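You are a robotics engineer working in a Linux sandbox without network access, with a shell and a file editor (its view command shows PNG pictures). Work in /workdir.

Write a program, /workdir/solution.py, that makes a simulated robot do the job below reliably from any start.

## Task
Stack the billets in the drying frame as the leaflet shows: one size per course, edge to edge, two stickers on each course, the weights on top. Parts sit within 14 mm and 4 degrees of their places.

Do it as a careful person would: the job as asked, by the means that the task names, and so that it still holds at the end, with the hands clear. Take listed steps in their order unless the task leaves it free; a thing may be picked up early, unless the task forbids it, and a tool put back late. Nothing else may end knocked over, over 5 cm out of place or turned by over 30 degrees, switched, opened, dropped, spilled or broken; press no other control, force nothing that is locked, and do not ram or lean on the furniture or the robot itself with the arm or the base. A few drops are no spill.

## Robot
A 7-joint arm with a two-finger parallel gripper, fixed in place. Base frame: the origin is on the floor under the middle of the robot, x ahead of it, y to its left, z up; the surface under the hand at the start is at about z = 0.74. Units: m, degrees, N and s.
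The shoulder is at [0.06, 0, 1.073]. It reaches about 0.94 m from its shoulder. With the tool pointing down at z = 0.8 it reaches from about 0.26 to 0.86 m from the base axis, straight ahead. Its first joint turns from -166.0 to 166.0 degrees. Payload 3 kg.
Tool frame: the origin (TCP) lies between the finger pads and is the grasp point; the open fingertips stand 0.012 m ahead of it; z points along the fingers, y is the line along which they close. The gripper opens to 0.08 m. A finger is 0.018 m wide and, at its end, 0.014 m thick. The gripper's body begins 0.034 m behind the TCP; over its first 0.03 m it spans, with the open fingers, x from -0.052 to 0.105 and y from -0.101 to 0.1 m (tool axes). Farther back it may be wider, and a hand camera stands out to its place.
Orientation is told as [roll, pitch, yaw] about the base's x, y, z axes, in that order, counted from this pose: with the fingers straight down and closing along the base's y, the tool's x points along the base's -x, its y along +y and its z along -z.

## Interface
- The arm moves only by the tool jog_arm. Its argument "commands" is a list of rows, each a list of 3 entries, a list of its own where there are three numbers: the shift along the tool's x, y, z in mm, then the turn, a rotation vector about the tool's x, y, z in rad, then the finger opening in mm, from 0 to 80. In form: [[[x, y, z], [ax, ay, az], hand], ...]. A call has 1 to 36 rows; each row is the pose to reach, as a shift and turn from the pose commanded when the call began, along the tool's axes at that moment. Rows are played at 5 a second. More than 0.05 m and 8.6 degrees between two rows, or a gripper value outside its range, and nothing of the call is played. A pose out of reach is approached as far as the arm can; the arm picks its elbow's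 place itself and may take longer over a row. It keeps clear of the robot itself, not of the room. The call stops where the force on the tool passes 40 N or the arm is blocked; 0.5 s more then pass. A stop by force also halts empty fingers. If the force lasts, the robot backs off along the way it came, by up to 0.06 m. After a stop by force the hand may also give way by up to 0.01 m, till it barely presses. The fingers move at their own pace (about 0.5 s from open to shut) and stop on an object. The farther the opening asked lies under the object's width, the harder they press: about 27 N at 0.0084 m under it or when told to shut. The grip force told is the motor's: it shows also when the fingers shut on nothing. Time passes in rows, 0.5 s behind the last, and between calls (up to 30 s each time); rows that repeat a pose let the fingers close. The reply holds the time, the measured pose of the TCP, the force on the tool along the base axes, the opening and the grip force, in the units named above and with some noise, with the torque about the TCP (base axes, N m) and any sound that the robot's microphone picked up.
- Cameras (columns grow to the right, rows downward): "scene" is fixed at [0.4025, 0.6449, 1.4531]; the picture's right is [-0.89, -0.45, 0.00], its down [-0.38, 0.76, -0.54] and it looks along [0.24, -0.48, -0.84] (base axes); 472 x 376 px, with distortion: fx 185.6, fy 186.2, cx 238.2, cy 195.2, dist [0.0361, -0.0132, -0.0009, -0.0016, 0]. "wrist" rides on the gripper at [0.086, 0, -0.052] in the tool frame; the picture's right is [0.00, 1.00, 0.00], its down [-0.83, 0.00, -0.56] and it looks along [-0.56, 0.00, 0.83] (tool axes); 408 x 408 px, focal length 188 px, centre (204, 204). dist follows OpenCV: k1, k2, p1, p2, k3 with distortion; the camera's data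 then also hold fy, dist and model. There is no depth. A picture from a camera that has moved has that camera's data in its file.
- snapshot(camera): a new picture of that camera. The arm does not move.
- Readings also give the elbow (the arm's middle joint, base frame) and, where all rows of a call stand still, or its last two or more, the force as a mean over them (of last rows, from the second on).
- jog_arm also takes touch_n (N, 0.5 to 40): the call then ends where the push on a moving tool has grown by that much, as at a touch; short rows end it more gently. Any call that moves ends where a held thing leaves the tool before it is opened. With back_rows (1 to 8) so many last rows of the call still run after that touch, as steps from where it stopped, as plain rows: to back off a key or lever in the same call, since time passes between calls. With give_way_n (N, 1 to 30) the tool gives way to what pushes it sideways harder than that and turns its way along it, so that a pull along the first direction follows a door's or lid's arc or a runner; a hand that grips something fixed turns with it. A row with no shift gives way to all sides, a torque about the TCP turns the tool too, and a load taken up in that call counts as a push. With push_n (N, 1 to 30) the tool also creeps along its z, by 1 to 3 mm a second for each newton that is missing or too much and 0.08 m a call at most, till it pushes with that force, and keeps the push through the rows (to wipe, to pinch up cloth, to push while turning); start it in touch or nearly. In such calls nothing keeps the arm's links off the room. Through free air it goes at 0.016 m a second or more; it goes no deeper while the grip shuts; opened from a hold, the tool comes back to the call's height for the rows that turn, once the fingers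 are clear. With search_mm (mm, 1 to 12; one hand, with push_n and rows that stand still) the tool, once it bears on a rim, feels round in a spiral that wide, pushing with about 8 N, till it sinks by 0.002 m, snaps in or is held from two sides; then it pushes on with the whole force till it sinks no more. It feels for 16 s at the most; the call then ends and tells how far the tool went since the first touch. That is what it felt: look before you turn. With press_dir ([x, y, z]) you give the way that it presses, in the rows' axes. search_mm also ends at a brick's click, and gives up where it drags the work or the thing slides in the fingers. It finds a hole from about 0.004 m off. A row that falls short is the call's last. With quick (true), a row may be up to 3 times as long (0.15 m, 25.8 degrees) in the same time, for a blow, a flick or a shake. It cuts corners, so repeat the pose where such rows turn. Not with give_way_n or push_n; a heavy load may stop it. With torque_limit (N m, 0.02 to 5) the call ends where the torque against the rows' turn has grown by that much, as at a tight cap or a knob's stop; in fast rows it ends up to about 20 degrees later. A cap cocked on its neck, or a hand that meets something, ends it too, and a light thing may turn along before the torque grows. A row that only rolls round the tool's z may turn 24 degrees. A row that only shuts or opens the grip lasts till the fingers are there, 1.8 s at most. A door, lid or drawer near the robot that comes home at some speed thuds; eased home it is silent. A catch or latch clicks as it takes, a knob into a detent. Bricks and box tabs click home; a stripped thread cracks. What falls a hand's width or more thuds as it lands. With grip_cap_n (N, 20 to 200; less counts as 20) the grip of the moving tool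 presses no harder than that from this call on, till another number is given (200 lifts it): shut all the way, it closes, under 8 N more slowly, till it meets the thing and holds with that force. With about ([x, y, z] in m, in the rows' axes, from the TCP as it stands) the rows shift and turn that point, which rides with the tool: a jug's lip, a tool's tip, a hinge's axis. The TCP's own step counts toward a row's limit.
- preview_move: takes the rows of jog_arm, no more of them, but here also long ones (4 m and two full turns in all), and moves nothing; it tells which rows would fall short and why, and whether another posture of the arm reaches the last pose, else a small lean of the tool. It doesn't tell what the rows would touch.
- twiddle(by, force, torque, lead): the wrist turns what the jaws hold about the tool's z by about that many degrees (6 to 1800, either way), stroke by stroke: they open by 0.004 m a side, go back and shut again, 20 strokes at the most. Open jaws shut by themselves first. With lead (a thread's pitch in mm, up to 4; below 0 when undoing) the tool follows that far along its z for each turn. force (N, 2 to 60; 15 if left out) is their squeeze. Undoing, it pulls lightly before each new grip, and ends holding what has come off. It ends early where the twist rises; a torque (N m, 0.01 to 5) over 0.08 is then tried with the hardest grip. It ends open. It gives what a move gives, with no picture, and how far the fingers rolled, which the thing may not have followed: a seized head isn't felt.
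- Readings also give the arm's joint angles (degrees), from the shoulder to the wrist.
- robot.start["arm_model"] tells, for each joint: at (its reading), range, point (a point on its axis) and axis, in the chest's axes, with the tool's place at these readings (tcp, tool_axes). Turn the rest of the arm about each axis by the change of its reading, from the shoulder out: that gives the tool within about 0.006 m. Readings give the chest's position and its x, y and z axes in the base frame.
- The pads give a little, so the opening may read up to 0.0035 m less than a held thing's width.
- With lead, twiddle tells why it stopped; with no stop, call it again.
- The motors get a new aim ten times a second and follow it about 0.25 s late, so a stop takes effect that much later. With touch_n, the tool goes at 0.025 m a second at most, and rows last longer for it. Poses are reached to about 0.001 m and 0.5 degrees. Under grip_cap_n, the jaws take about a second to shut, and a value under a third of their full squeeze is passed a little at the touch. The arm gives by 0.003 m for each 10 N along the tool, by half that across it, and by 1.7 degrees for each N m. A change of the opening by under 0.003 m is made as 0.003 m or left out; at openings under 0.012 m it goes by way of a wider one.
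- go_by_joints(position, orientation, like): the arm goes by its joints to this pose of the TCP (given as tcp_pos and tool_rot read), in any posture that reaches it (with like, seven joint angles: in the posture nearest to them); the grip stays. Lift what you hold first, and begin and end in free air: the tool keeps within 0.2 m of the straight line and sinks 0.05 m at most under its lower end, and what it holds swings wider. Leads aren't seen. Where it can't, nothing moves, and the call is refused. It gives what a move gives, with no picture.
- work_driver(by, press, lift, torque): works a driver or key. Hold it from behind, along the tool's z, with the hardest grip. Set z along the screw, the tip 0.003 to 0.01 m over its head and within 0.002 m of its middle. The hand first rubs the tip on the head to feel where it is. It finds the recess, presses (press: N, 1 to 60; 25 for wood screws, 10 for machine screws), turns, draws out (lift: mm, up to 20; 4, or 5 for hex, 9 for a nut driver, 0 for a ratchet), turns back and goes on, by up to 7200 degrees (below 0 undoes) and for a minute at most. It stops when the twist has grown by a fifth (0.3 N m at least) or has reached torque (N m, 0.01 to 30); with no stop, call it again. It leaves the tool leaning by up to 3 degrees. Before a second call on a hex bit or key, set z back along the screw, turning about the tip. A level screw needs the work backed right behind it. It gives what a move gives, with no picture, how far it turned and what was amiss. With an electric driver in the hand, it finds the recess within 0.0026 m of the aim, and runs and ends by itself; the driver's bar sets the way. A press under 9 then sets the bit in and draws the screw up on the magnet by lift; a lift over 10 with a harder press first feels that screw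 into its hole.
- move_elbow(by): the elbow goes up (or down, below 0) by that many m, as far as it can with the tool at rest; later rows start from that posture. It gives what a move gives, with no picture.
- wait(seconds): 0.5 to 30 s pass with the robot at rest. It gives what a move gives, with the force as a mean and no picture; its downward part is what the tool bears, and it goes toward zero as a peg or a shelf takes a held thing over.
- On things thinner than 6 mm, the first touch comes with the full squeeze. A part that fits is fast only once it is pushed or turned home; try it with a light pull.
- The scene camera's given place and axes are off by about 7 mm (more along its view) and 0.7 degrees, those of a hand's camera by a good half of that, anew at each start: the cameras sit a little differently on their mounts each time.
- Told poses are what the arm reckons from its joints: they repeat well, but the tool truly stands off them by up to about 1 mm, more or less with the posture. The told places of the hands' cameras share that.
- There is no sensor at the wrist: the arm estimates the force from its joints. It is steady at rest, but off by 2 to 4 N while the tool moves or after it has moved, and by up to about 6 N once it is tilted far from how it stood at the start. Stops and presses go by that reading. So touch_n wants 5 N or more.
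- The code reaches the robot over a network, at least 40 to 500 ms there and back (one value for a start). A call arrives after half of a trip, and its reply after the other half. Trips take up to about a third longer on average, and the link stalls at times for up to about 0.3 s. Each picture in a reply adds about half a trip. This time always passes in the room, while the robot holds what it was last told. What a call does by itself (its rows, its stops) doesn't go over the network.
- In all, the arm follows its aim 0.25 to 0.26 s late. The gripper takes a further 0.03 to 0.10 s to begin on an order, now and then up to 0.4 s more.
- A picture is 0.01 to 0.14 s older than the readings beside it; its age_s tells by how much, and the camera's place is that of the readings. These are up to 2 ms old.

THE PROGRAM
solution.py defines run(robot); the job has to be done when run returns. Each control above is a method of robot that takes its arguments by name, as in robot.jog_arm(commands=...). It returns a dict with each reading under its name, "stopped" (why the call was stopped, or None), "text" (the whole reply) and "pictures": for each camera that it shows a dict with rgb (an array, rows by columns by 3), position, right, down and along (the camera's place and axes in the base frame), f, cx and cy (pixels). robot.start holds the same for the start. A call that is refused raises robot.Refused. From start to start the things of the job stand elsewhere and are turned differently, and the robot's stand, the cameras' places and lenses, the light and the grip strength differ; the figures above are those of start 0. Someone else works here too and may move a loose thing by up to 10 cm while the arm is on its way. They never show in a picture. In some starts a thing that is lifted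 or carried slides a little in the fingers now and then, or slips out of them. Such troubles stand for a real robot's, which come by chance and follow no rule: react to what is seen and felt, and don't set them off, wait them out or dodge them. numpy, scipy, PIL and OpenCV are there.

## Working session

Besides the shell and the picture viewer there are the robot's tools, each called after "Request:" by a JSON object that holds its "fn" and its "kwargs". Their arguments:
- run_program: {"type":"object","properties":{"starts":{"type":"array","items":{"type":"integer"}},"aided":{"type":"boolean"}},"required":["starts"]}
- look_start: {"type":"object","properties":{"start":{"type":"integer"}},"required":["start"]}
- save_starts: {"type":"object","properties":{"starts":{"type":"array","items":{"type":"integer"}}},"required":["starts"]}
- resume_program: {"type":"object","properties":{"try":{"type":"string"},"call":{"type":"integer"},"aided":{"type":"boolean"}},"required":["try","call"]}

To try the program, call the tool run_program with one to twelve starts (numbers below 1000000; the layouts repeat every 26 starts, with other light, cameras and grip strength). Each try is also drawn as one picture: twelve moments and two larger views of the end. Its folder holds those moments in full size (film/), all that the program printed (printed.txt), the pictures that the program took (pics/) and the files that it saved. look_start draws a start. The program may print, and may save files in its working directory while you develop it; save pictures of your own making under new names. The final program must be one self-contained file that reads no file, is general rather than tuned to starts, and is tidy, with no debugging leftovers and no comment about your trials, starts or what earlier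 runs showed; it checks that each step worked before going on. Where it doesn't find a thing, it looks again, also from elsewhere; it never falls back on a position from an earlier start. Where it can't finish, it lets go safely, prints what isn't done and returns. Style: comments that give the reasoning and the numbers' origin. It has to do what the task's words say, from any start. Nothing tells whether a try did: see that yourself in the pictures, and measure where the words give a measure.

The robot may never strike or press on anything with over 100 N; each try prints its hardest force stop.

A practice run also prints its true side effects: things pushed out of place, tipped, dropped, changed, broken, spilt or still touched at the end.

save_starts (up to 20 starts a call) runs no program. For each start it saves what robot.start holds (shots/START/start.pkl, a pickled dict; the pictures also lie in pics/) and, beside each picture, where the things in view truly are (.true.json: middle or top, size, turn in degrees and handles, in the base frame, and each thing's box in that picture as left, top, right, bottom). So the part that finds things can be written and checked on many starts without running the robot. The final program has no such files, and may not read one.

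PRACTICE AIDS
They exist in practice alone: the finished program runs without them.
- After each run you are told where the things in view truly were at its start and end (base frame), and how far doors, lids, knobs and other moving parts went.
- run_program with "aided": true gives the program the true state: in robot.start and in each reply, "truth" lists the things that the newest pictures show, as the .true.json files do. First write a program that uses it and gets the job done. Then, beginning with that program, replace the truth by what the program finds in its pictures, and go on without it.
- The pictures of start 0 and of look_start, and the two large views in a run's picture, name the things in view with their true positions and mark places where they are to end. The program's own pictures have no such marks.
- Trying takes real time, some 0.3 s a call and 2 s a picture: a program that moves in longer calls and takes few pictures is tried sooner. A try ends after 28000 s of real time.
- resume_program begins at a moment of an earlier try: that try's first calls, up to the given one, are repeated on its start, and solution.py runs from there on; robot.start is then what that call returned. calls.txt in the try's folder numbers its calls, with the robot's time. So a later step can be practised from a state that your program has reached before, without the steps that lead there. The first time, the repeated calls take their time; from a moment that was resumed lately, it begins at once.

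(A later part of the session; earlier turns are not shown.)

```bash
cd /workdir && sed -n 1245,1350p solution.py; sed -n 1530,1899p solution.py
```

```text
class Move(NamedTuple):
    """The hand, so far open, meets the part at `pose` and drags, rolls, carries or stacks it to `goal`."""
    action: str
    part: Box
    pose: Pose
    opening: float
    goal: Box = None

    @property
    def shift(self):
        """The hand's way along the bench."""
        return self.goal.centre - self.part.centre if self.action in ("drag", "roll") else STILL

    def room(self, boxes):
        """For each box, the room beyond the safe margin as the hand comes down, shifts and goes up."""
        legs = [(self.pose, RISE)]
        if self.shift.any():
            legs += [(self.pose, self.shift), (self.pose.shifted(self.shift), RISE)]
        return np.min([np.minimum(gaps(pose.fingers(self.opening), boxes, way) - 0.0015,
                                  gaps(pose.body(), boxes, way) - 0.005) for pose, way in legs], axis=0)

    def possible(self, fixed):
        ends = (self.pose, self.pose.at_height(CRUISE), self.pose.shifted(self.shift))
        return all(pose.reachable() for pose in ends) and self.room(fixed).min() > 0

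    def for_part(self, part):
        """The same move for a part that lies elsewhere."""
        return self._replace(part=part, pose=self.pose.along_with(self.part, part))

    def put(self, goal, fixed):
        """This grip as it sets the part down at the goal, either way round; or None."""
        puts = [self.for_part(goal.facing(goal.yaw + half)) for half in (0, np.pi)]
        puts.sort(key=lambda put: abs(put.pose.polar()[3] - np.pi / 4))
        return next((put for put in puts if put.possible(fixed)), None)


def grip_depth(part):
    """The tips go down beside a part as far as they are thin, and stay 2 mm off its bed.

    The height of a propped part is known to 2 mm only.
    """
    return min(part.size[2] - (0.004 if part.propped else 0.002), 0.017)


def level_with(part, spot, heading, pitch):
    """The pose over a spot that has the tips at their depth beside the part."""
    tips = part.top - grip_depth(part)
    x, y, _ = spot + direction(heading) * 0.006 * np.sin(pitch)
    return Pose((x, y, tips + TIP * np.cos(pitch) + 0.0095 * abs(np.sin(pitch))), heading, pitch)


def grips(part, fixed, pitches=PITCHES, offsets=(0, -0.5, 0.5, -1, 1)):
    """Ways to grip a part across its width and lift it, the plainest first."""
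    if not part.propped and gap([part.grown(-0.003)], fixed, RISE) < 0:
        return
    level = part.facing(part.yaw)
    # Off its middle a part turns in the pads at about 0.15 N m; the full offsets load them by 0.08.
    offsets = np.multiply(offsets, {"weight": 0.012, "sticker": 0.07}.get(part.kind, 0.055))
    for offset, pitch in sorted(itertools.product(offsets, pitches), key=lambda o: 12 * abs(o[0]) + abs(o[1])):
        for heading in (part.yaw, part.yaw + np.pi):
            pose = level_with(part, part.centre + direction(heading) * offset, heading, pitch)
            move = Move("carry", level, pose, part.size[1] + 2 * SLACK).for_part(part)
            if move.possible(fixed):
                yield move


def pushes(part, shift, fixed):
    """Ways to shove a part with the back of a finger, which starts 6 mm from the middle of a side or end."""
    way = unit(shift)
    behind = abs(way @ part.axes) @ part.size / 2 + 0.006 + FINGER
    # Shut fingers are stiffer. Beside a post, only an open or leaning hand keeps the camera clear.
    for (pitch, offset), opening, side in itertools.product([(0, 0), (14, 0.008), (0, -0.02)], (0, OPEN), (1, -1)):
        heading = np.arctan2(way[1], way[0]) + side * np.pi / 2
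        spot = part.centre - way * (behind + opening / 2) + direction(heading) * offset
        move = Move("drag", part, level_with(part, spot, heading, np.radians(pitch)), opening,
                    part.shifted(shift + 0.006 * way))
        if move.possible(fixed):
            yield move


def drags(part, shift, fixed):
    """Ways to shift a part with the fingertips pressed on its top: the pads grip better than the bench.

    Two open tips along the part keep it from turning. Lengthwise, shut tips near an end do as well.
    """
    level = part.facing(part.yaw)
    across = unit(shift) @ level.axes[:, 1]
    # Pressed behind its middle line a part slides; pressed at its leading edge it rolls over.
    lead = part.size[1] / 2 - 0.003 if part.on_side else -0.003
    touches = [(OPEN, offset, swing) for offset in (0, -0.03, 0.03) for swing in (90, -90)]
    if abs(across) < 0.1:
        end = np.sign(shift @ part.axes[:, 0]) * (part.size[0] / 2 - 0.025)
        touches += itertools.product([0], (end, -end), range(0, 360, 45))
    for pitch, (opening, offset, swing) in itertools.product(PRESS_PITCHES, touches):
        hand = Pose((0, 0, 0), part.yaw + np.radians(swing), pitch)
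        spot = level.point(offset, lead * across, part.size[2] / 2)  # for the tips' lowest edge
        move = Move("drag", level, hand.shifted(spot - hand.point(-0.009 * np.sign(pitch), 0, TIP)), opening,
                    part.shifted(shift)).for_part(part)
        if move.possible(fixed):
            yield move


def first(count, items):
    return list(itertools.islice(items, count))
FINGER_GAP = 0.018  # a billet is set down this far from its neighbour: a finger and its way to open


class Stacker(Workplace):
    """Carries out the planner's moves."""

    def __init__(self, robot):
        super().__init__(robot)
        self.tried = []  # the poses of all moves so far
        self.taken = None  # the grip by which the held part was picked up
        self.doubts = 0  # how often the picture of a held weight has kept it from being stacked
        self.mapped = False  # whether the loose parts lie where they were last seen or put
        self.settled = False  # whether the top layer lies as it should
        self.shaken = False  # whether a part may have fallen on the stack
        self.searches = 0  # how often that part has been sought in vain

    def layer(self, kind):
        """The parts of this kind that lie uppermost in the stack."""
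        return list(itertools.takewhile(lambda part: part.kind == kind, self.stack[::-1]))[::-1]

    def across(self, part, y):
        """The shift across the frame that brings the part's middle to this y."""
        return self.frame.axes[:, 1] * (y - self.frame.local(part.centre)[1])

    def landing(self):
        """Where the next part is set down."""
        place = places(self.frame)[len(self.stack)]
        if place.kind in BILLETS:
            # A course starts at the posts, which leaves room for a finger beside its last billet.
            laid = len(self.layer(place.kind))
            y = COURSE_START + (laid + 0.5) * place.size[1] + (FINGER_GAP if laid else 0)
            return place.shifted(self.across(place, y))
        if place.kind == "sticker":
            # Over a bearer close to the robot the arm cannot fold enough, so the sticker lands farther in.
            inward = self.frame.axes[:, 0] * -np.sign(self.frame.local(place.centre)[0])
            spots = [place.shifted(by * inward) for by in np.arange(0, 0.1, 0.01)]
            return next((spot for spot in spots if Pose(spot.centre, spot.yaw).fold() > 0.195), place)
        return place

    def lower(self, goal):
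        """Goes straight down to the goal, by feel from where anything comes near. Returns how far it fell short."""
        arm = self.arm
        near = self.fixtures() + self.stack
        hand = goal.fingers(arm.finger_gap) + goal.body() + arm.carried(goal)
        free = next((up for up in np.arange(0.035, 0.25, 0.02)
                     if gap([box.shifted(up * UP) for box in hand], near, RISE) > 0.012), 0.25)
        if goal.centre[2] + free < arm.pose.centre[2] - 0.01:
            arm.line(goal.shifted(free * UP))
        elif np.linalg.norm((goal.centre - arm.pose.centre)[:2]) > 0.0007:
            arm.line(goal.at_height(arm.pose.centre[2]))
        # The force reading wanders by up to 4 N as the arm moves, so only a second stop counts.
        for _ in range(2):
            if not arm.feel(goal, force=8, step=0.004):
                return 0
        return arm.pose.centre[2] - goal.centre[2]

    def touch_down(self, pose, above):
        """Lowers the hand till it bears on something. Returns whether that is at the pose, or at most so far above.

        Stretched out, the arm gives by 1 mm for each newton, so it aims 11 mm deeper.
        """
        arm = self.arm
        return (self.lower(pose.shifted(above * UP)) < 0.002 and arm.feel(pose.shifted(-0.011 * UP), step=0.0015)
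                and arm.pose.centre[2] > pose.centre[2] - 0.005)

    def lift(self):
        """Goes straight up. The first 30 mm are slow, and end whatever press the arm still holds."""
        arm = self.arm
        if arm.pose.centre[2] < CRUISE - 0.04:
            stopped = arm.jog([arm.pose.shifted(up * UP) for up in (0.004, 0.012, 0.022, 0.03)])
            if stopped:
                raise Trouble(stopped)
        try:
            arm.line(arm.pose.at_height(max(CRUISE, arm.pose.centre[2])))
        except FellShort:
            arm.unwind()

    def locate(self, move, least):
        """The move for its part as it is seen now."""
        others = self.all_but([move.part])
        view = self.look()
        seen, hits = refit([view], move.part, others, (8, 4, 2.5))
        if hits < least:
            raise Trouble(f"a {move.part.kind} is not where it was")
        self.loose[self.loose.index(move.part)] = seen
        move = move.for_part(seen)
        if move.room(self.fixtures() + self.stack).min() < -0.002:
            raise Trouble(f"the {seen.kind} lies too close to the frame for this move")
        return move

    def approach(self, move):
        """Brings the hand just over the part. It looks from high up and, as things get moved, again from close by."""
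        self.arm.opening = OPEN
        self.travel(move.pose.at_height(CRUISE))
        move = self.locate(move, 0.45 if move.part.propped else 0.6)
        if self.lower(move.pose.shifted(0.08 * UP)):
            raise Trouble("the hand met something over the part")
        return self.locate(move, 0.3)

    def pick(self, move):
        move = self.approach(move)
        arm, width = self.arm, move.part.size[1]
        around = [part for part in self.loose if part is not move.part] + self.stack + self.fixtures()
        arm.set_opening(width + 2 * np.clip(gap(move.pose.fingers(width), around, RISE) / 2, SLACK, 0.008))
        short = self.lower(move.pose)
        if short > grip_depth(move.part) - 0.009:  # less than half a pad is no safe hold
            raise Trouble("the hand came down on something")
        move = move._replace(pose=move.pose.shifted(short * UP))
        arm.set_opening(0)
        # The pads give by up to 3.5 mm. A fallen square billet may lie on its side unnoticed, 5 mm narrower.
        doubt = 0.005 if move.part.propped else 0
        if not -0.0035 - doubt < arm.finger_gap - width < 0.002 + doubt:
            raise Trouble(f"the fingers did not close on the {move.part.kind}")
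        self.loose.remove(move.part)
        arm.take(move.part)
        self.taken = move
        self.lift()
        return move

    def take_over(self, move, fixed):
        """Picks the part up and brings it high over its goal. Returns the pose that sets it down."""
        put = self.pick(move).put(move.goal, fixed + self.loose)
        if not put:
            raise Trouble("the hold does not serve to set the part down")
        self.travel(put.pose.at_height(CRUISE))
        return put.pose

    def let_go(self):
        self.arm.held = None
        self.arm.set_opening(self.arm.finger_gap + 0.005)

    def set_down(self, pose):
        """Lowers the held part till it rests and lets go. It may have slid 13 mm in the grip."""
        if not self.touch_down(pose, 0.013):
            raise Trouble("the part did not come to rest where it should")
        self.let_go()

    def carry(self, move):
        self.set_down(self.take_over(move, self.fixtures() + self.stack))
        self.loose.append(move.goal)
        self.lift()

    def touch_top(self, move):
        """Sets the fingertips on the part. Returns the move for the part as it is seen now."""
        move = self.approach(move)
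        self.arm.set_opening(move.opening)
        if not self.touch_down(move.pose, 0.004):
            raise Trouble(f"the fingers did not meet the {move.part.kind}'s top")
        return move

    def roll(self, move):
        """The tips follow the part's edge down as it tips. A square billet's sinks 8 mm before it falls."""
        arm, shift = self.arm, move.shift
        self.touch_top(move)
        arm.bear_down(9, 0)
        arm.jog([arm.pose.shifted(k * shift - 0.012 * k * k * UP) for k in np.linspace(0.1, 1, 10)], touch_n=20)
        self.lift()

    def drag(self, move):
        arm, shift = self.arm, move.shift
        move = self.touch_top(move)
        # The arm's stiffness changes with its reach, so the press is renewed every 40 mm.
        start, depth, legs = arm.pose, 0, int(np.linalg.norm(shift) / 0.04) + 1
        for _ in range(legs):
            depth = arm.bear_down(18 if move.part.kind == "weight" else 9, depth)
            stopped = arm.jog([arm.pose.shifted(shift / legs * k / 6) for k in range(1, 7)])
            sunk = arm.pose.centre[2] < start.centre[2] - 0.004  # the part has rolled, or the tips slid off it
            if stopped or sunk:
                self.mapped = False
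                break
        self.loose[self.loose.index(move.part)] = move.part.shifted((arm.pose.centre - start.centre) * (1, 1, 0))
        self.lift()

    def push(self, parts, shift):
        """Shoves the first of these stacked parts, and with it the others, which lie against it."""
        if np.linalg.norm(shift) < 0.002:
            return
        arm, kind = self.arm, parts[0].kind
        moves = list(pushes(parts[0], shift, self.room() + frame_posts(self.frame)))
        if not moves and np.linalg.norm(shift) < 0.01:  # 14 mm are allowed
            return
        if not moves:
            raise Trouble(f"there is no room to push the {kind}")
        move = min(moves, key=lambda move: (sum(map(move.pose.is_like, self.tried)), move.pose.fold() < 0.215))
        self.tried.append(move.pose)
        arm.opening = move.opening
        self.travel(move.pose.at_height(CRUISE))
        if self.lower(move.pose) > 0.003:
            raise Trouble("a finger came down on the stack")
        # A full course slides at 5 N and the frame at 20 N.
        end = move.pose.shifted(move.shift)
        arm.feel(end, force=12, step=0.002)
        short = (end.centre - arm.pose.centre) @ unit(shift)
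        arm.line(arm.pose.shifted(-0.004 * unit(shift)))
        self.lift()
        if short > 0.003:
            raise Trouble(f"the {kind} would not slide")
        self.stack = [part.shifted(shift) if part in parts else part for part in self.stack]

    def close_course(self, kind):
        """Pushes the last billet up to its neighbour, and a full course to the middle of the frame."""
        course, width = self.layer(kind), SIZES[kind][1]
        snug = self.frame.local(course[0].centre)[1] + (len(course) - 1) * width
        self.push(course[-1:], self.across(course[-1], snug))
        if len(course) == dict(LAYERS)[kind]:
            course = self.layer(kind)
            self.push(course, self.across(course[0], (1 - len(course)) / 2 * width))

    def inspect_course(self, kind):
        """Looks at the full course from above, and pushes in a billet that stands out at an end."""
        course, arm = self.layer(kind), self.arm
        arm.opening = OPEN
        # Leaning by 12 degrees and looking along the billets, the camera has both their ends in view.
        poses = [Pose((*self.frame.centre[:2], 1.0), self.frame.yaw + half, np.radians(12)) for half in (0, np.pi)]
        self.travel(min(poses, key=lambda pose: (not pose.reachable(), abs(pose.polar()[3] - np.pi / 4))))
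        view = self.look()
        seen, hits = measure_course(view, course, self.all_but(course))
        for billet, actual in zip(course, seen):
            along = self.frame.local((actual if hits > 0.6 else billet).centre)[0]
            if abs(along) > 0.009:  # 14 mm are allowed, and the picture is good to 3
                off = billet.shifted((along - self.frame.local(billet.centre)[0]) * self.frame.axes[:, 0])
                self.stack[self.stack.index(billet)] = off
                self.push([off], -along * self.frame.axes[:, 0])

    def settle(self):
        """Brings the top layer from where its parts were set down to where they belong."""
        last = self.stack[-1]
        if last.kind == "sticker":
            self.push([last], places(self.frame)[len(self.stack) - 1].centre - last.centre)
        elif last.kind in BILLETS:
            self.close_course(last.kind)
            if len(self.layer(last.kind)) == dict(LAYERS)[last.kind]:
                self.inspect_course(last.kind)

    def centre_stickers(self):
        """A falling part may have knocked an uncovered sticker aside. Closing fingers draw it back."""
        arm = self.arm
        for sticker in (part for part in self.stack if part.kind == "sticker"):
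            fixed = self.fixtures() + [part for part in self.stack if part is not sticker]
            wide = (grip._replace(opening=OPEN) for grip in grips(sticker, fixed, offsets=[0]))
            grip = next((grip for grip in wide if grip.possible(fixed)), None)
            if grip and gap([sticker.grown(-0.003)], fixed, RISE) > 0:
                arm.opening = OPEN
                self.travel(grip.pose.at_height(CRUISE))
                if self.lower(grip.pose):
                    raise Trouble("a finger came down on the stack")
                arm.set_opening(0)
                gripped = arm.finger_gap
                self.let_go()
                self.lift()
                if abs(gripped - sticker.size[1]) > 0.0035:
                    raise Trouble("a sticker has been knocked from its place")

    def check_frame(self, view):
        """The frame stands loose on the bench too. The held part hides it in some pictures."""
        arm = self.arm
        others = [part.grown(0.004) for part in arm.carried(arm.pose) + self.stack] + self.loose + self.rims()
        seen, misses = refit_frame([view], self.frame, others)
        if len(misses) > 30 and (hit_share(misses) < 0.5 or moved(self.frame, seen) > 0.008):
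            raise Trouble("the frame is not where it was")

    def thread(self, pose, weight):
        """Lowers the held weight over its two posts, 30 mm deep with 1.5 mm of play, and lets go."""
        arm = self.arm
        arm.line(pose.shifted(0.045 * UP))
        arm.feel(pose.shifted(-0.005 * UP), force=9, step=0.002)
        for _ in range(2):
            if arm.pose.centre[2] > pose.centre[2] + 0.004:
                arm.jog([arm.pose] * 3, push_n=11, search_mm=6, press_dir=(-UP @ arm.pose.axes).tolist())
        short = arm.pose.centre[2] - pose.centre[2]
        if short > 0.024:
            raise Trouble("the weight's holes did not find the posts")
        self.let_go()
        if short > 0.004:
            # It hung lower in the grip, or stuck and has slid home now. Shut tips feel for its top.
            self.lift()
            arm.set_opening(0)
            high = self.lower(pose.shifted((grip_depth(self.taken.part) + 0.002) * UP))
            if high > 0.003:
                self.lift()
                arm.set_opening(weight.size[1] + 0.016)
                self.lower(pose.shifted(high * UP))
                arm.set_opening(0)
                arm.take(weight.shifted(high * UP))
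                raise Trouble("the weight did not slide down the posts")

    def stack_part(self, move):
        arm, landing = self.arm, move.goal
        pose = self.take_over(move, self.fixtures())
        view = self.look()
        self.check_frame(view)
        if landing.kind in BILLETS:
            # Past the post tops it keeps 8 mm farther from them than where it lands.
            inward = -0.008 * np.sign(self.frame.local(landing.centre)[1]) * self.frame.axes[:, 1]
            if self.lower(pose.shifted(inward + 0.028 * UP)):
                raise Trouble("the billet met something over the stack")
        if landing.kind == "weight":
            # A hole jams on its post at a tilt of 12 degrees, and the search for the posts reaches some
            # 6 mm. If a new grip does not cure it, the picture may mislead, and touch has to decide.
            tilt, off = measure_held(view, *arm.carried(arm.pose))
            if (tilt > np.radians(6) or off > 0.008) and self.doubts < 2:
                self.doubts += 1
                raise Trouble("the weight sits badly in the fingers")
            self.doubts = 0
            self.thread(pose, landing)
        else:
            self.set_down(pose)
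        self.stack.append(landing)
        self.settled = False
        self.lift()

    def step(self):
        if self.stack and not self.settled:
            self.settle()
        self.settled = True
        if self.shaken and not any(part.propped for part in self.loose):
            # If four surveys do not show it on the stack, it may yet turn up as the bench empties.
            if len(self.stack + self.loose) < TOTAL and self.searches < 3:
                self.searches += 1
                raise Trouble("a fallen part was not found, and it may lie on the stack")
            self.centre_stickers()
            self.shaken, self.searches = False, 0
        landing = self.landing()
        move = Planner(self).next_move(landing, self.tried)
        if not move:
            raise Trouble(f"no {landing.kind} was found that the hand can get at")
        self.tried.append(move.pose)
        self.mapped = not (move.part.on_side or move.part.propped)
        {"drag": self.drag, "roll": self.roll, "carry": self.carry, "stack": self.stack_part}[move.action](move)

    def free_hand(self):
        """Lifts the hand clear, and puts a held part back where it came from."""
        arm = self.arm
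        if not arm.held and arm.finger_gap > arm.opening + 0.003:
            self.let_go()
        self.lift()
        if arm.held:
            self.travel(self.taken.pose.at_height(CRUISE))
            self.lower(self.taken.pose.shifted(-0.002 * UP))
            self.let_go()
            self.lift()
        arm.opening = OPEN

    def work(self):
        """Stacks part by part. After any trouble it frees the hand and maps the bench anew."""
        patience = PATIENCE
        while len(self.stack) < TOTAL and patience > 0:
            stacked = len(self.stack)
            try:
                if self.mapped:
                    self.step()
                    patience = PATIENCE if len(self.stack) > stacked else patience - 1
                else:
                    self.free_hand()
                    self.survey()
                    self.mapped = True
                    self.settled &= len(self.stack) == stacked
            except (Trouble, self.robot.Refused) as trouble:
                print(f"Looking again: {trouble}")
                self.mapped, patience = False, patience - 4
                if isinstance(trouble, Slipped):  # half the frame, half a part and a stop's way make 0.3
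                    self.shaken |= np.linalg.norm((self.arm.pose.centre - self.frame.centre)[:2]) < 0.3
        with contextlib.suppress(Trouble, self.robot.Refused):
            self.free_hand()
        left = [kind for kind, count in LAYERS for _ in range(count)][len(self.stack):]
        print(f"Not done. Still to be stacked: {dict(Counter(left))}" if left else "The stack is complete.")


def run(robot):
    Stacker(robot).work()
```

```bash
cd /workdir && python dev/build.py dev/devtools.py && wc -l solution.py
```

```text
1983 solution.py
```

Request:
{"fn": "run_program", "kwargs": {"starts": [204,215,216,226]}}

```text
start 204: the program ran to its end; ended at 1415 s after 678 calls; force stops 0; side effects: none; picture: runs/053_start204/film.png
truly, at the start (base frame, m): drying frame middle [0.39, 0.326, 0.83], turned -41.0 degrees; short square billet middle [0.18, 0.498, 0.755], turned -48.0 degrees; short square billet middle [0.055, 0.6, 0.755], turned -47.0 degrees; short square billet middle [0.541, 0.109, 0.755], turned -45.0 degrees; short square billet middle [0.68, 0.03, 0.755], turned -45.0 degrees; short square billet middle [0.873, -0.024, 0.755], turned 150.0 degrees; short sticker middle [0.336, 0.644, 0.748], turned -129.0 degrees; short sticker middle [0.612, 0.33, 0.748], turned 43.0 degrees; short narrow billet middle [0.135, 0.557, 0.752], turned -49.0 degrees; short narrow billet middle [0.011, 0.788, 0.752], turned -34.0 degrees; short narrow billet middle [0.506, 0.181, 0.752], turned -47.0 degrees; short narrow billet middle [0.776, 0.016, 0.752], turned -46.0 degrees; short sticker middle [0.414, 0.663, 0.748], turned 51.0 degrees; short sticker middle [0.743, 0.286, 0.748], turned 47.0 degrees; short wide billet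 middle [0.24, 0.45, 0.749], turned -43.0 degrees; short wide billet middle [0.016, 0.658, 0.749], turned -45.0 degrees
truly, at the end (base frame, m): drying frame middle [0.39, 0.326, 0.83], turned -41.0 degrees; short square billet middle [0.363, 0.349, 0.785], turned -40.0 degrees; short square billet middle [0.391, 0.328, 0.785], turned 140.0 degrees; short square billet middle [0.337, 0.373, 0.785], turned -40.0 degrees; short square billet middle [0.419, 0.306, 0.785], turned -40.0 degrees; short square billet middle [0.446, 0.284, 0.785], turned 140.0 degrees; short narrow billet middle [0.34, 0.37, 0.828], turned 140.0 degrees; short narrow billet middle [0.409, 0.315, 0.828], turned -40.0 degrees; short narrow billet middle [0.441, 0.285, 0.828], turned -40.0 degrees; short narrow billet middle [0.375, 0.344, 0.828], turned -40.0 degrees; short sticker middle [0.456, 0.403, 0.848], turned -130.0 degrees; short wide billet middle [0.434, 0.289, 0.865], turned -40.0 degrees; short wide billet middle [0.392, 0.329, 0.865], turned -40.0 degrees; short wide billet middle [0.347, 0.366, 0.865], turned -40.0 degrees; short sticker middle [0.325, 0.251, 0.882], turned -131.0 degrees; short sticker middle [0.455, 0.402, 0.882], turned 49.0 degrees
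The stack is complete.

start 215: the program ran to its end; ended at 1465 s after 777 calls; force stops 0; side effects: none; picture: runs/053_start215/film.png
truly, at the start (base frame, m): drying frame middle [0.466, 0.045, 0.83], turned 173.0 degrees; short square billet middle [0.492, 0.336, 0.755], turned -92.0 degrees; short square billet middle [0.474, 0.487, 0.755], turned -89.0 degrees; short square billet middle [0.556, -0.206, 0.755], turned -87.0 degrees; short square billet middle [0.541, -0.352, 0.755], turned -91.0 degrees; short square billet middle [0.556, -0.542, 0.755], turned -74.0 degrees; short sticker middle [0.68, 0.324, 0.748], turned 3.0 degrees; short sticker middle [0.842, -0.282, 0.748], turned -176.0 degrees; short narrow billet middle [0.505, 0.409, 0.752], turned -94.0 degrees; short narrow billet middle [0.505, 0.663, 0.752], turned -83.0 degrees; short narrow billet middle [0.484, -0.127, 0.752], turned -90.0 degrees; short narrow billet middle [0.467, -0.442, 0.752], turned 93.0 degrees; short sticker middle [0.826, 0.393, 0.748], turned -141.0 degrees; short sticker middle [0.728, -0.223, 0.748], turned 2.0 degrees; short wide billet middle [0.469, 0.237, 0.749], turned -93.0 degrees; short wide billet middle [0.479, 0.578, 0.749], turned -90.0 degrees
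truly, at the end (base frame, m): drying frame middle [0.466, 0.045, 0.83], turned 173.0 degrees; short square billet middle [0.428, 0.049, 0.785], turned 173.0 degrees; short square billet middle [0.497, 0.044, 0.785], turned -7.0 degrees; short square billet middle [0.393, 0.056, 0.785], turned -7.0 degrees; short square billet middle [0.463, 0.05, 0.785], turned -7.0 degrees; short square billet middle [0.532, 0.041, 0.785], turned -7.0 degrees; short sticker middle [0.477, 0.145, 0.882], turned 83.0 degrees; short narrow billet middle [0.485, 0.044, 0.828], turned 172.0 degrees; short narrow billet middle [0.528, 0.039, 0.828], turned 172.0 degrees; short narrow billet middle [0.398, 0.059, 0.828], turned -8.0 degrees; short narrow billet middle [0.441, 0.052, 0.828], turned 172.0 degrees; short sticker middle [0.452, -0.053, 0.848], turned 83.0 degrees; short wide billet middle [0.464, 0.051, 0.865], turned -7.0 degrees; short wide billet middle [0.521, 0.045, 0.865], turned -7.0 degrees; short wide billet middle [0.406, 0.058, 0.865], turned -7.0 degrees; short sticker middle [0.452, -0.052, 0.882], turned 83.0 degrees
Looking again: a narrow billet is not where it was
Looking again: a weight is not where it was
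The stack is complete.

start 216: the program ran to its end; ended at 1755 s after 907 calls; force stops 1, the hardest at 40 N; side effects: none; picture: runs/053_start216/film.png
truly, at the start (base frame, m): drying frame middle [0.49, -0.038, 0.83], turned -89.0 degrees; short square billet middle [0.433, 0.232, 0.755], turned -88.0 degrees; short square billet middle [0.554, 0.397, 0.755], turned 89.0 degrees; short square billet middle [0.447, -0.302, 0.755], turned -89.0 degrees; short square billet middle [0.451, -0.442, 0.755], turned -91.0 degrees; short square billet middle [0.413, -0.605, 0.755], turned -88.0 degrees; short sticker middle [0.617, 0.253, 0.748], turned -9.0 degrees; short sticker middle [0.638, -0.309, 0.748], turned -1.0 degrees; short narrow billet middle [0.413, 0.299, 0.752], turned -90.0 degrees; short narrow billet middle [0.433, 0.592, 0.752], turned -90.0 degrees; short narrow billet middle [0.412, -0.231, 0.752], turned -86.0 degrees; short narrow billet middle [0.431, -0.532, 0.752], turned -94.0 degrees; short sticker middle [0.692, 0.204, 0.748], turned -7.0 degrees; short sticker middle [0.687, -0.274, 0.748], turned 3.0 degrees; short wide billet middle [0.406, 0.153, 0.749], turned 91.0 degrees; short wide billet middle [0.42, 0.487, 0.749], turned 102.0 degrees
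truly, at the end (base frame, m): drying frame middle [0.49, -0.038, 0.83], turned -89.0 degrees; short square billet middle [0.49, 0.034, 0.785], turned 91.0 degrees; short narrow billet middle [0.491, 0.03, 0.828], turned -89.0 degrees; short sticker middle [0.591, -0.034, 0.848], turned 0.0 degrees; short wide billet middle [0.491, -0.094, 0.865], turned -89.0 degrees; short wide billet middle [0.491, -0.036, 0.865], turned -89.0 degrees; short wide billet middle [0.491, 0.022, 0.865], turned -89.0 degrees; short sticker middle [0.591, -0.035, 0.882], turned -179.0 degrees; steel weight middle [0.59, -0.036, 0.897], turned -89.0 degrees; steel weight middle [0.391, -0.039, 0.897], turned 91.0 degrees
Looking again: a weight is not where it was
Looking again: the hand came down on something
Looking again: the wide billet lies too close to the frame for this move
The stack is complete.

start 226: the program ran to its end; ended at 1224 s after 645 calls; force stops 0; side effects: none; picture: runs/053_start226/film.png
truly, at the start (base frame, m): drying frame middle [0.389, -0.211, 0.83], turned -43.0 degrees; short square billet middle [0.556, -0.014, 0.755], turned -140.0 degrees; short square billet middle [0.677, 0.076, 0.755], turned -136.0 degrees; short square billet middle [0.221, -0.425, 0.755], turned -135.0 degrees; short square billet middle [0.091, -0.541, 0.755], turned -129.0 degrees; short square billet middle [-0.04, -0.683, 0.755], turned -142.0 degrees; short sticker middle [0.74, -0.151, 0.748], turned -54.0 degrees; short sticker middle [0.306, -0.604, 0.748], turned 128.0 degrees; short narrow billet middle [0.617, 0.036, 0.752], turned -135.0 degrees; short narrow billet middle [0.854, 0.138, 0.752], turned -145.0 degrees; short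 narrow billet middle [0.254, -0.337, 0.752], turned -125.0 degrees; short narrow billet middle [0.03, -0.615, 0.752], turned 49.0 degrees; short sticker middle [0.771, -0.202, 0.748], turned -46.0 degrees; short sticker middle [0.275, -0.713, 0.748], turned -46.0 degrees; short wide billet middle [0.516, -0.097, 0.749], turned -134.0 degrees; short wide billet middle [0.728, 0.126, 0.749], turned -135.0 degrees
truly, at the end (base frame, m): drying frame middle [0.389, -0.211, 0.83], turned -43.0 degrees; short square billet middle [0.363, -0.185, 0.785], turned -43.0 degrees; short square billet middle [0.413, -0.234, 0.785], turned 137.0 degrees; short square billet middle [0.335, -0.164, 0.785], turned -43.0 degrees; short square billet middle [0.389, -0.208, 0.785], turned -43.0 degrees; short square billet middle [0.441, -0.255, 0.785], turned -43.0 degrees; short narrow billet middle [0.372, -0.193, 0.828], turned -43.0 degrees; short narrow billet middle [0.437, -0.253, 0.828], turned 137.0 degrees; short narrow billet middle [0.339, -0.165, 0.828], turned -43.0 degrees; short narrow billet middle [0.405, -0.223, 0.828], turned 137.0 degrees; short sticker middle [0.457, -0.139, 0.848], turned -133.0 degrees; short sticker middle [0.321, -0.286, 0.848], turned -133.0 degrees; short wide billet middle [0.388, -0.209, 0.865], turned 136.0 degrees; short wide billet middle [0.433, -0.246, 0.865], turned -44.0 degrees; short wide billet middle [0.345, -0.17, 0.865], turned -44.0 degrees; short sticker middle [0.322, -0.287, 0.882], turned -132.0 degrees
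The stack is complete.
```

```bash
cd /workdir && cp /tmp/final_v2.py solution.py && for f in runs/053_*/log.txt; do python - "$f" <<'E'
import sys,re
f=sys.argv[1]
for line in open(f):
    for part in line.split(' HALT ')[1:]:
        if 'limit' in part[:110] or 'block' in part[:110]:
            print(f[5:-8], '|', line[:30].strip(), '|', part[8:60], '...', part[110:260].strip())
E
done
```

```text
053_start216 | 4 drag wei (749 -52) 12 t493 s | in row 6: the force on the tool passed its limit at  ... () from (744.4 -51.2 768.8) (-3.1 -0.30 15.1) at (-1.4 -20.6 0.00) aim (-3.8 -26.4 0.00) (1.1 0.40 -0.40) 521.4 dragged (11.1 58.4 0.00) (1.1 0.40 -0
```

```bash
cd /workdir && cmp solution.py /tmp/final_v2.py && echo restored; python -m pyflakes solution.py 2>&1 | head -3; grep -n -i -E "truth|open\(|pickle|note\(|keep\(|trial|practice|earlier run|start [0-9]|TODO|debug" solution.py; grep -n "print(" solution.py; ls runs | grep -E "start2(2[7-9]|3[0-9])$"
```

```text
restored
python3.13: No module named pyflakes
1888:                print(f"Looking again: {trouble}")
1895:        print(f"Not done. Still to be stacked: {dict(Counter(left))}" if left else "The stack is complete.")
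```

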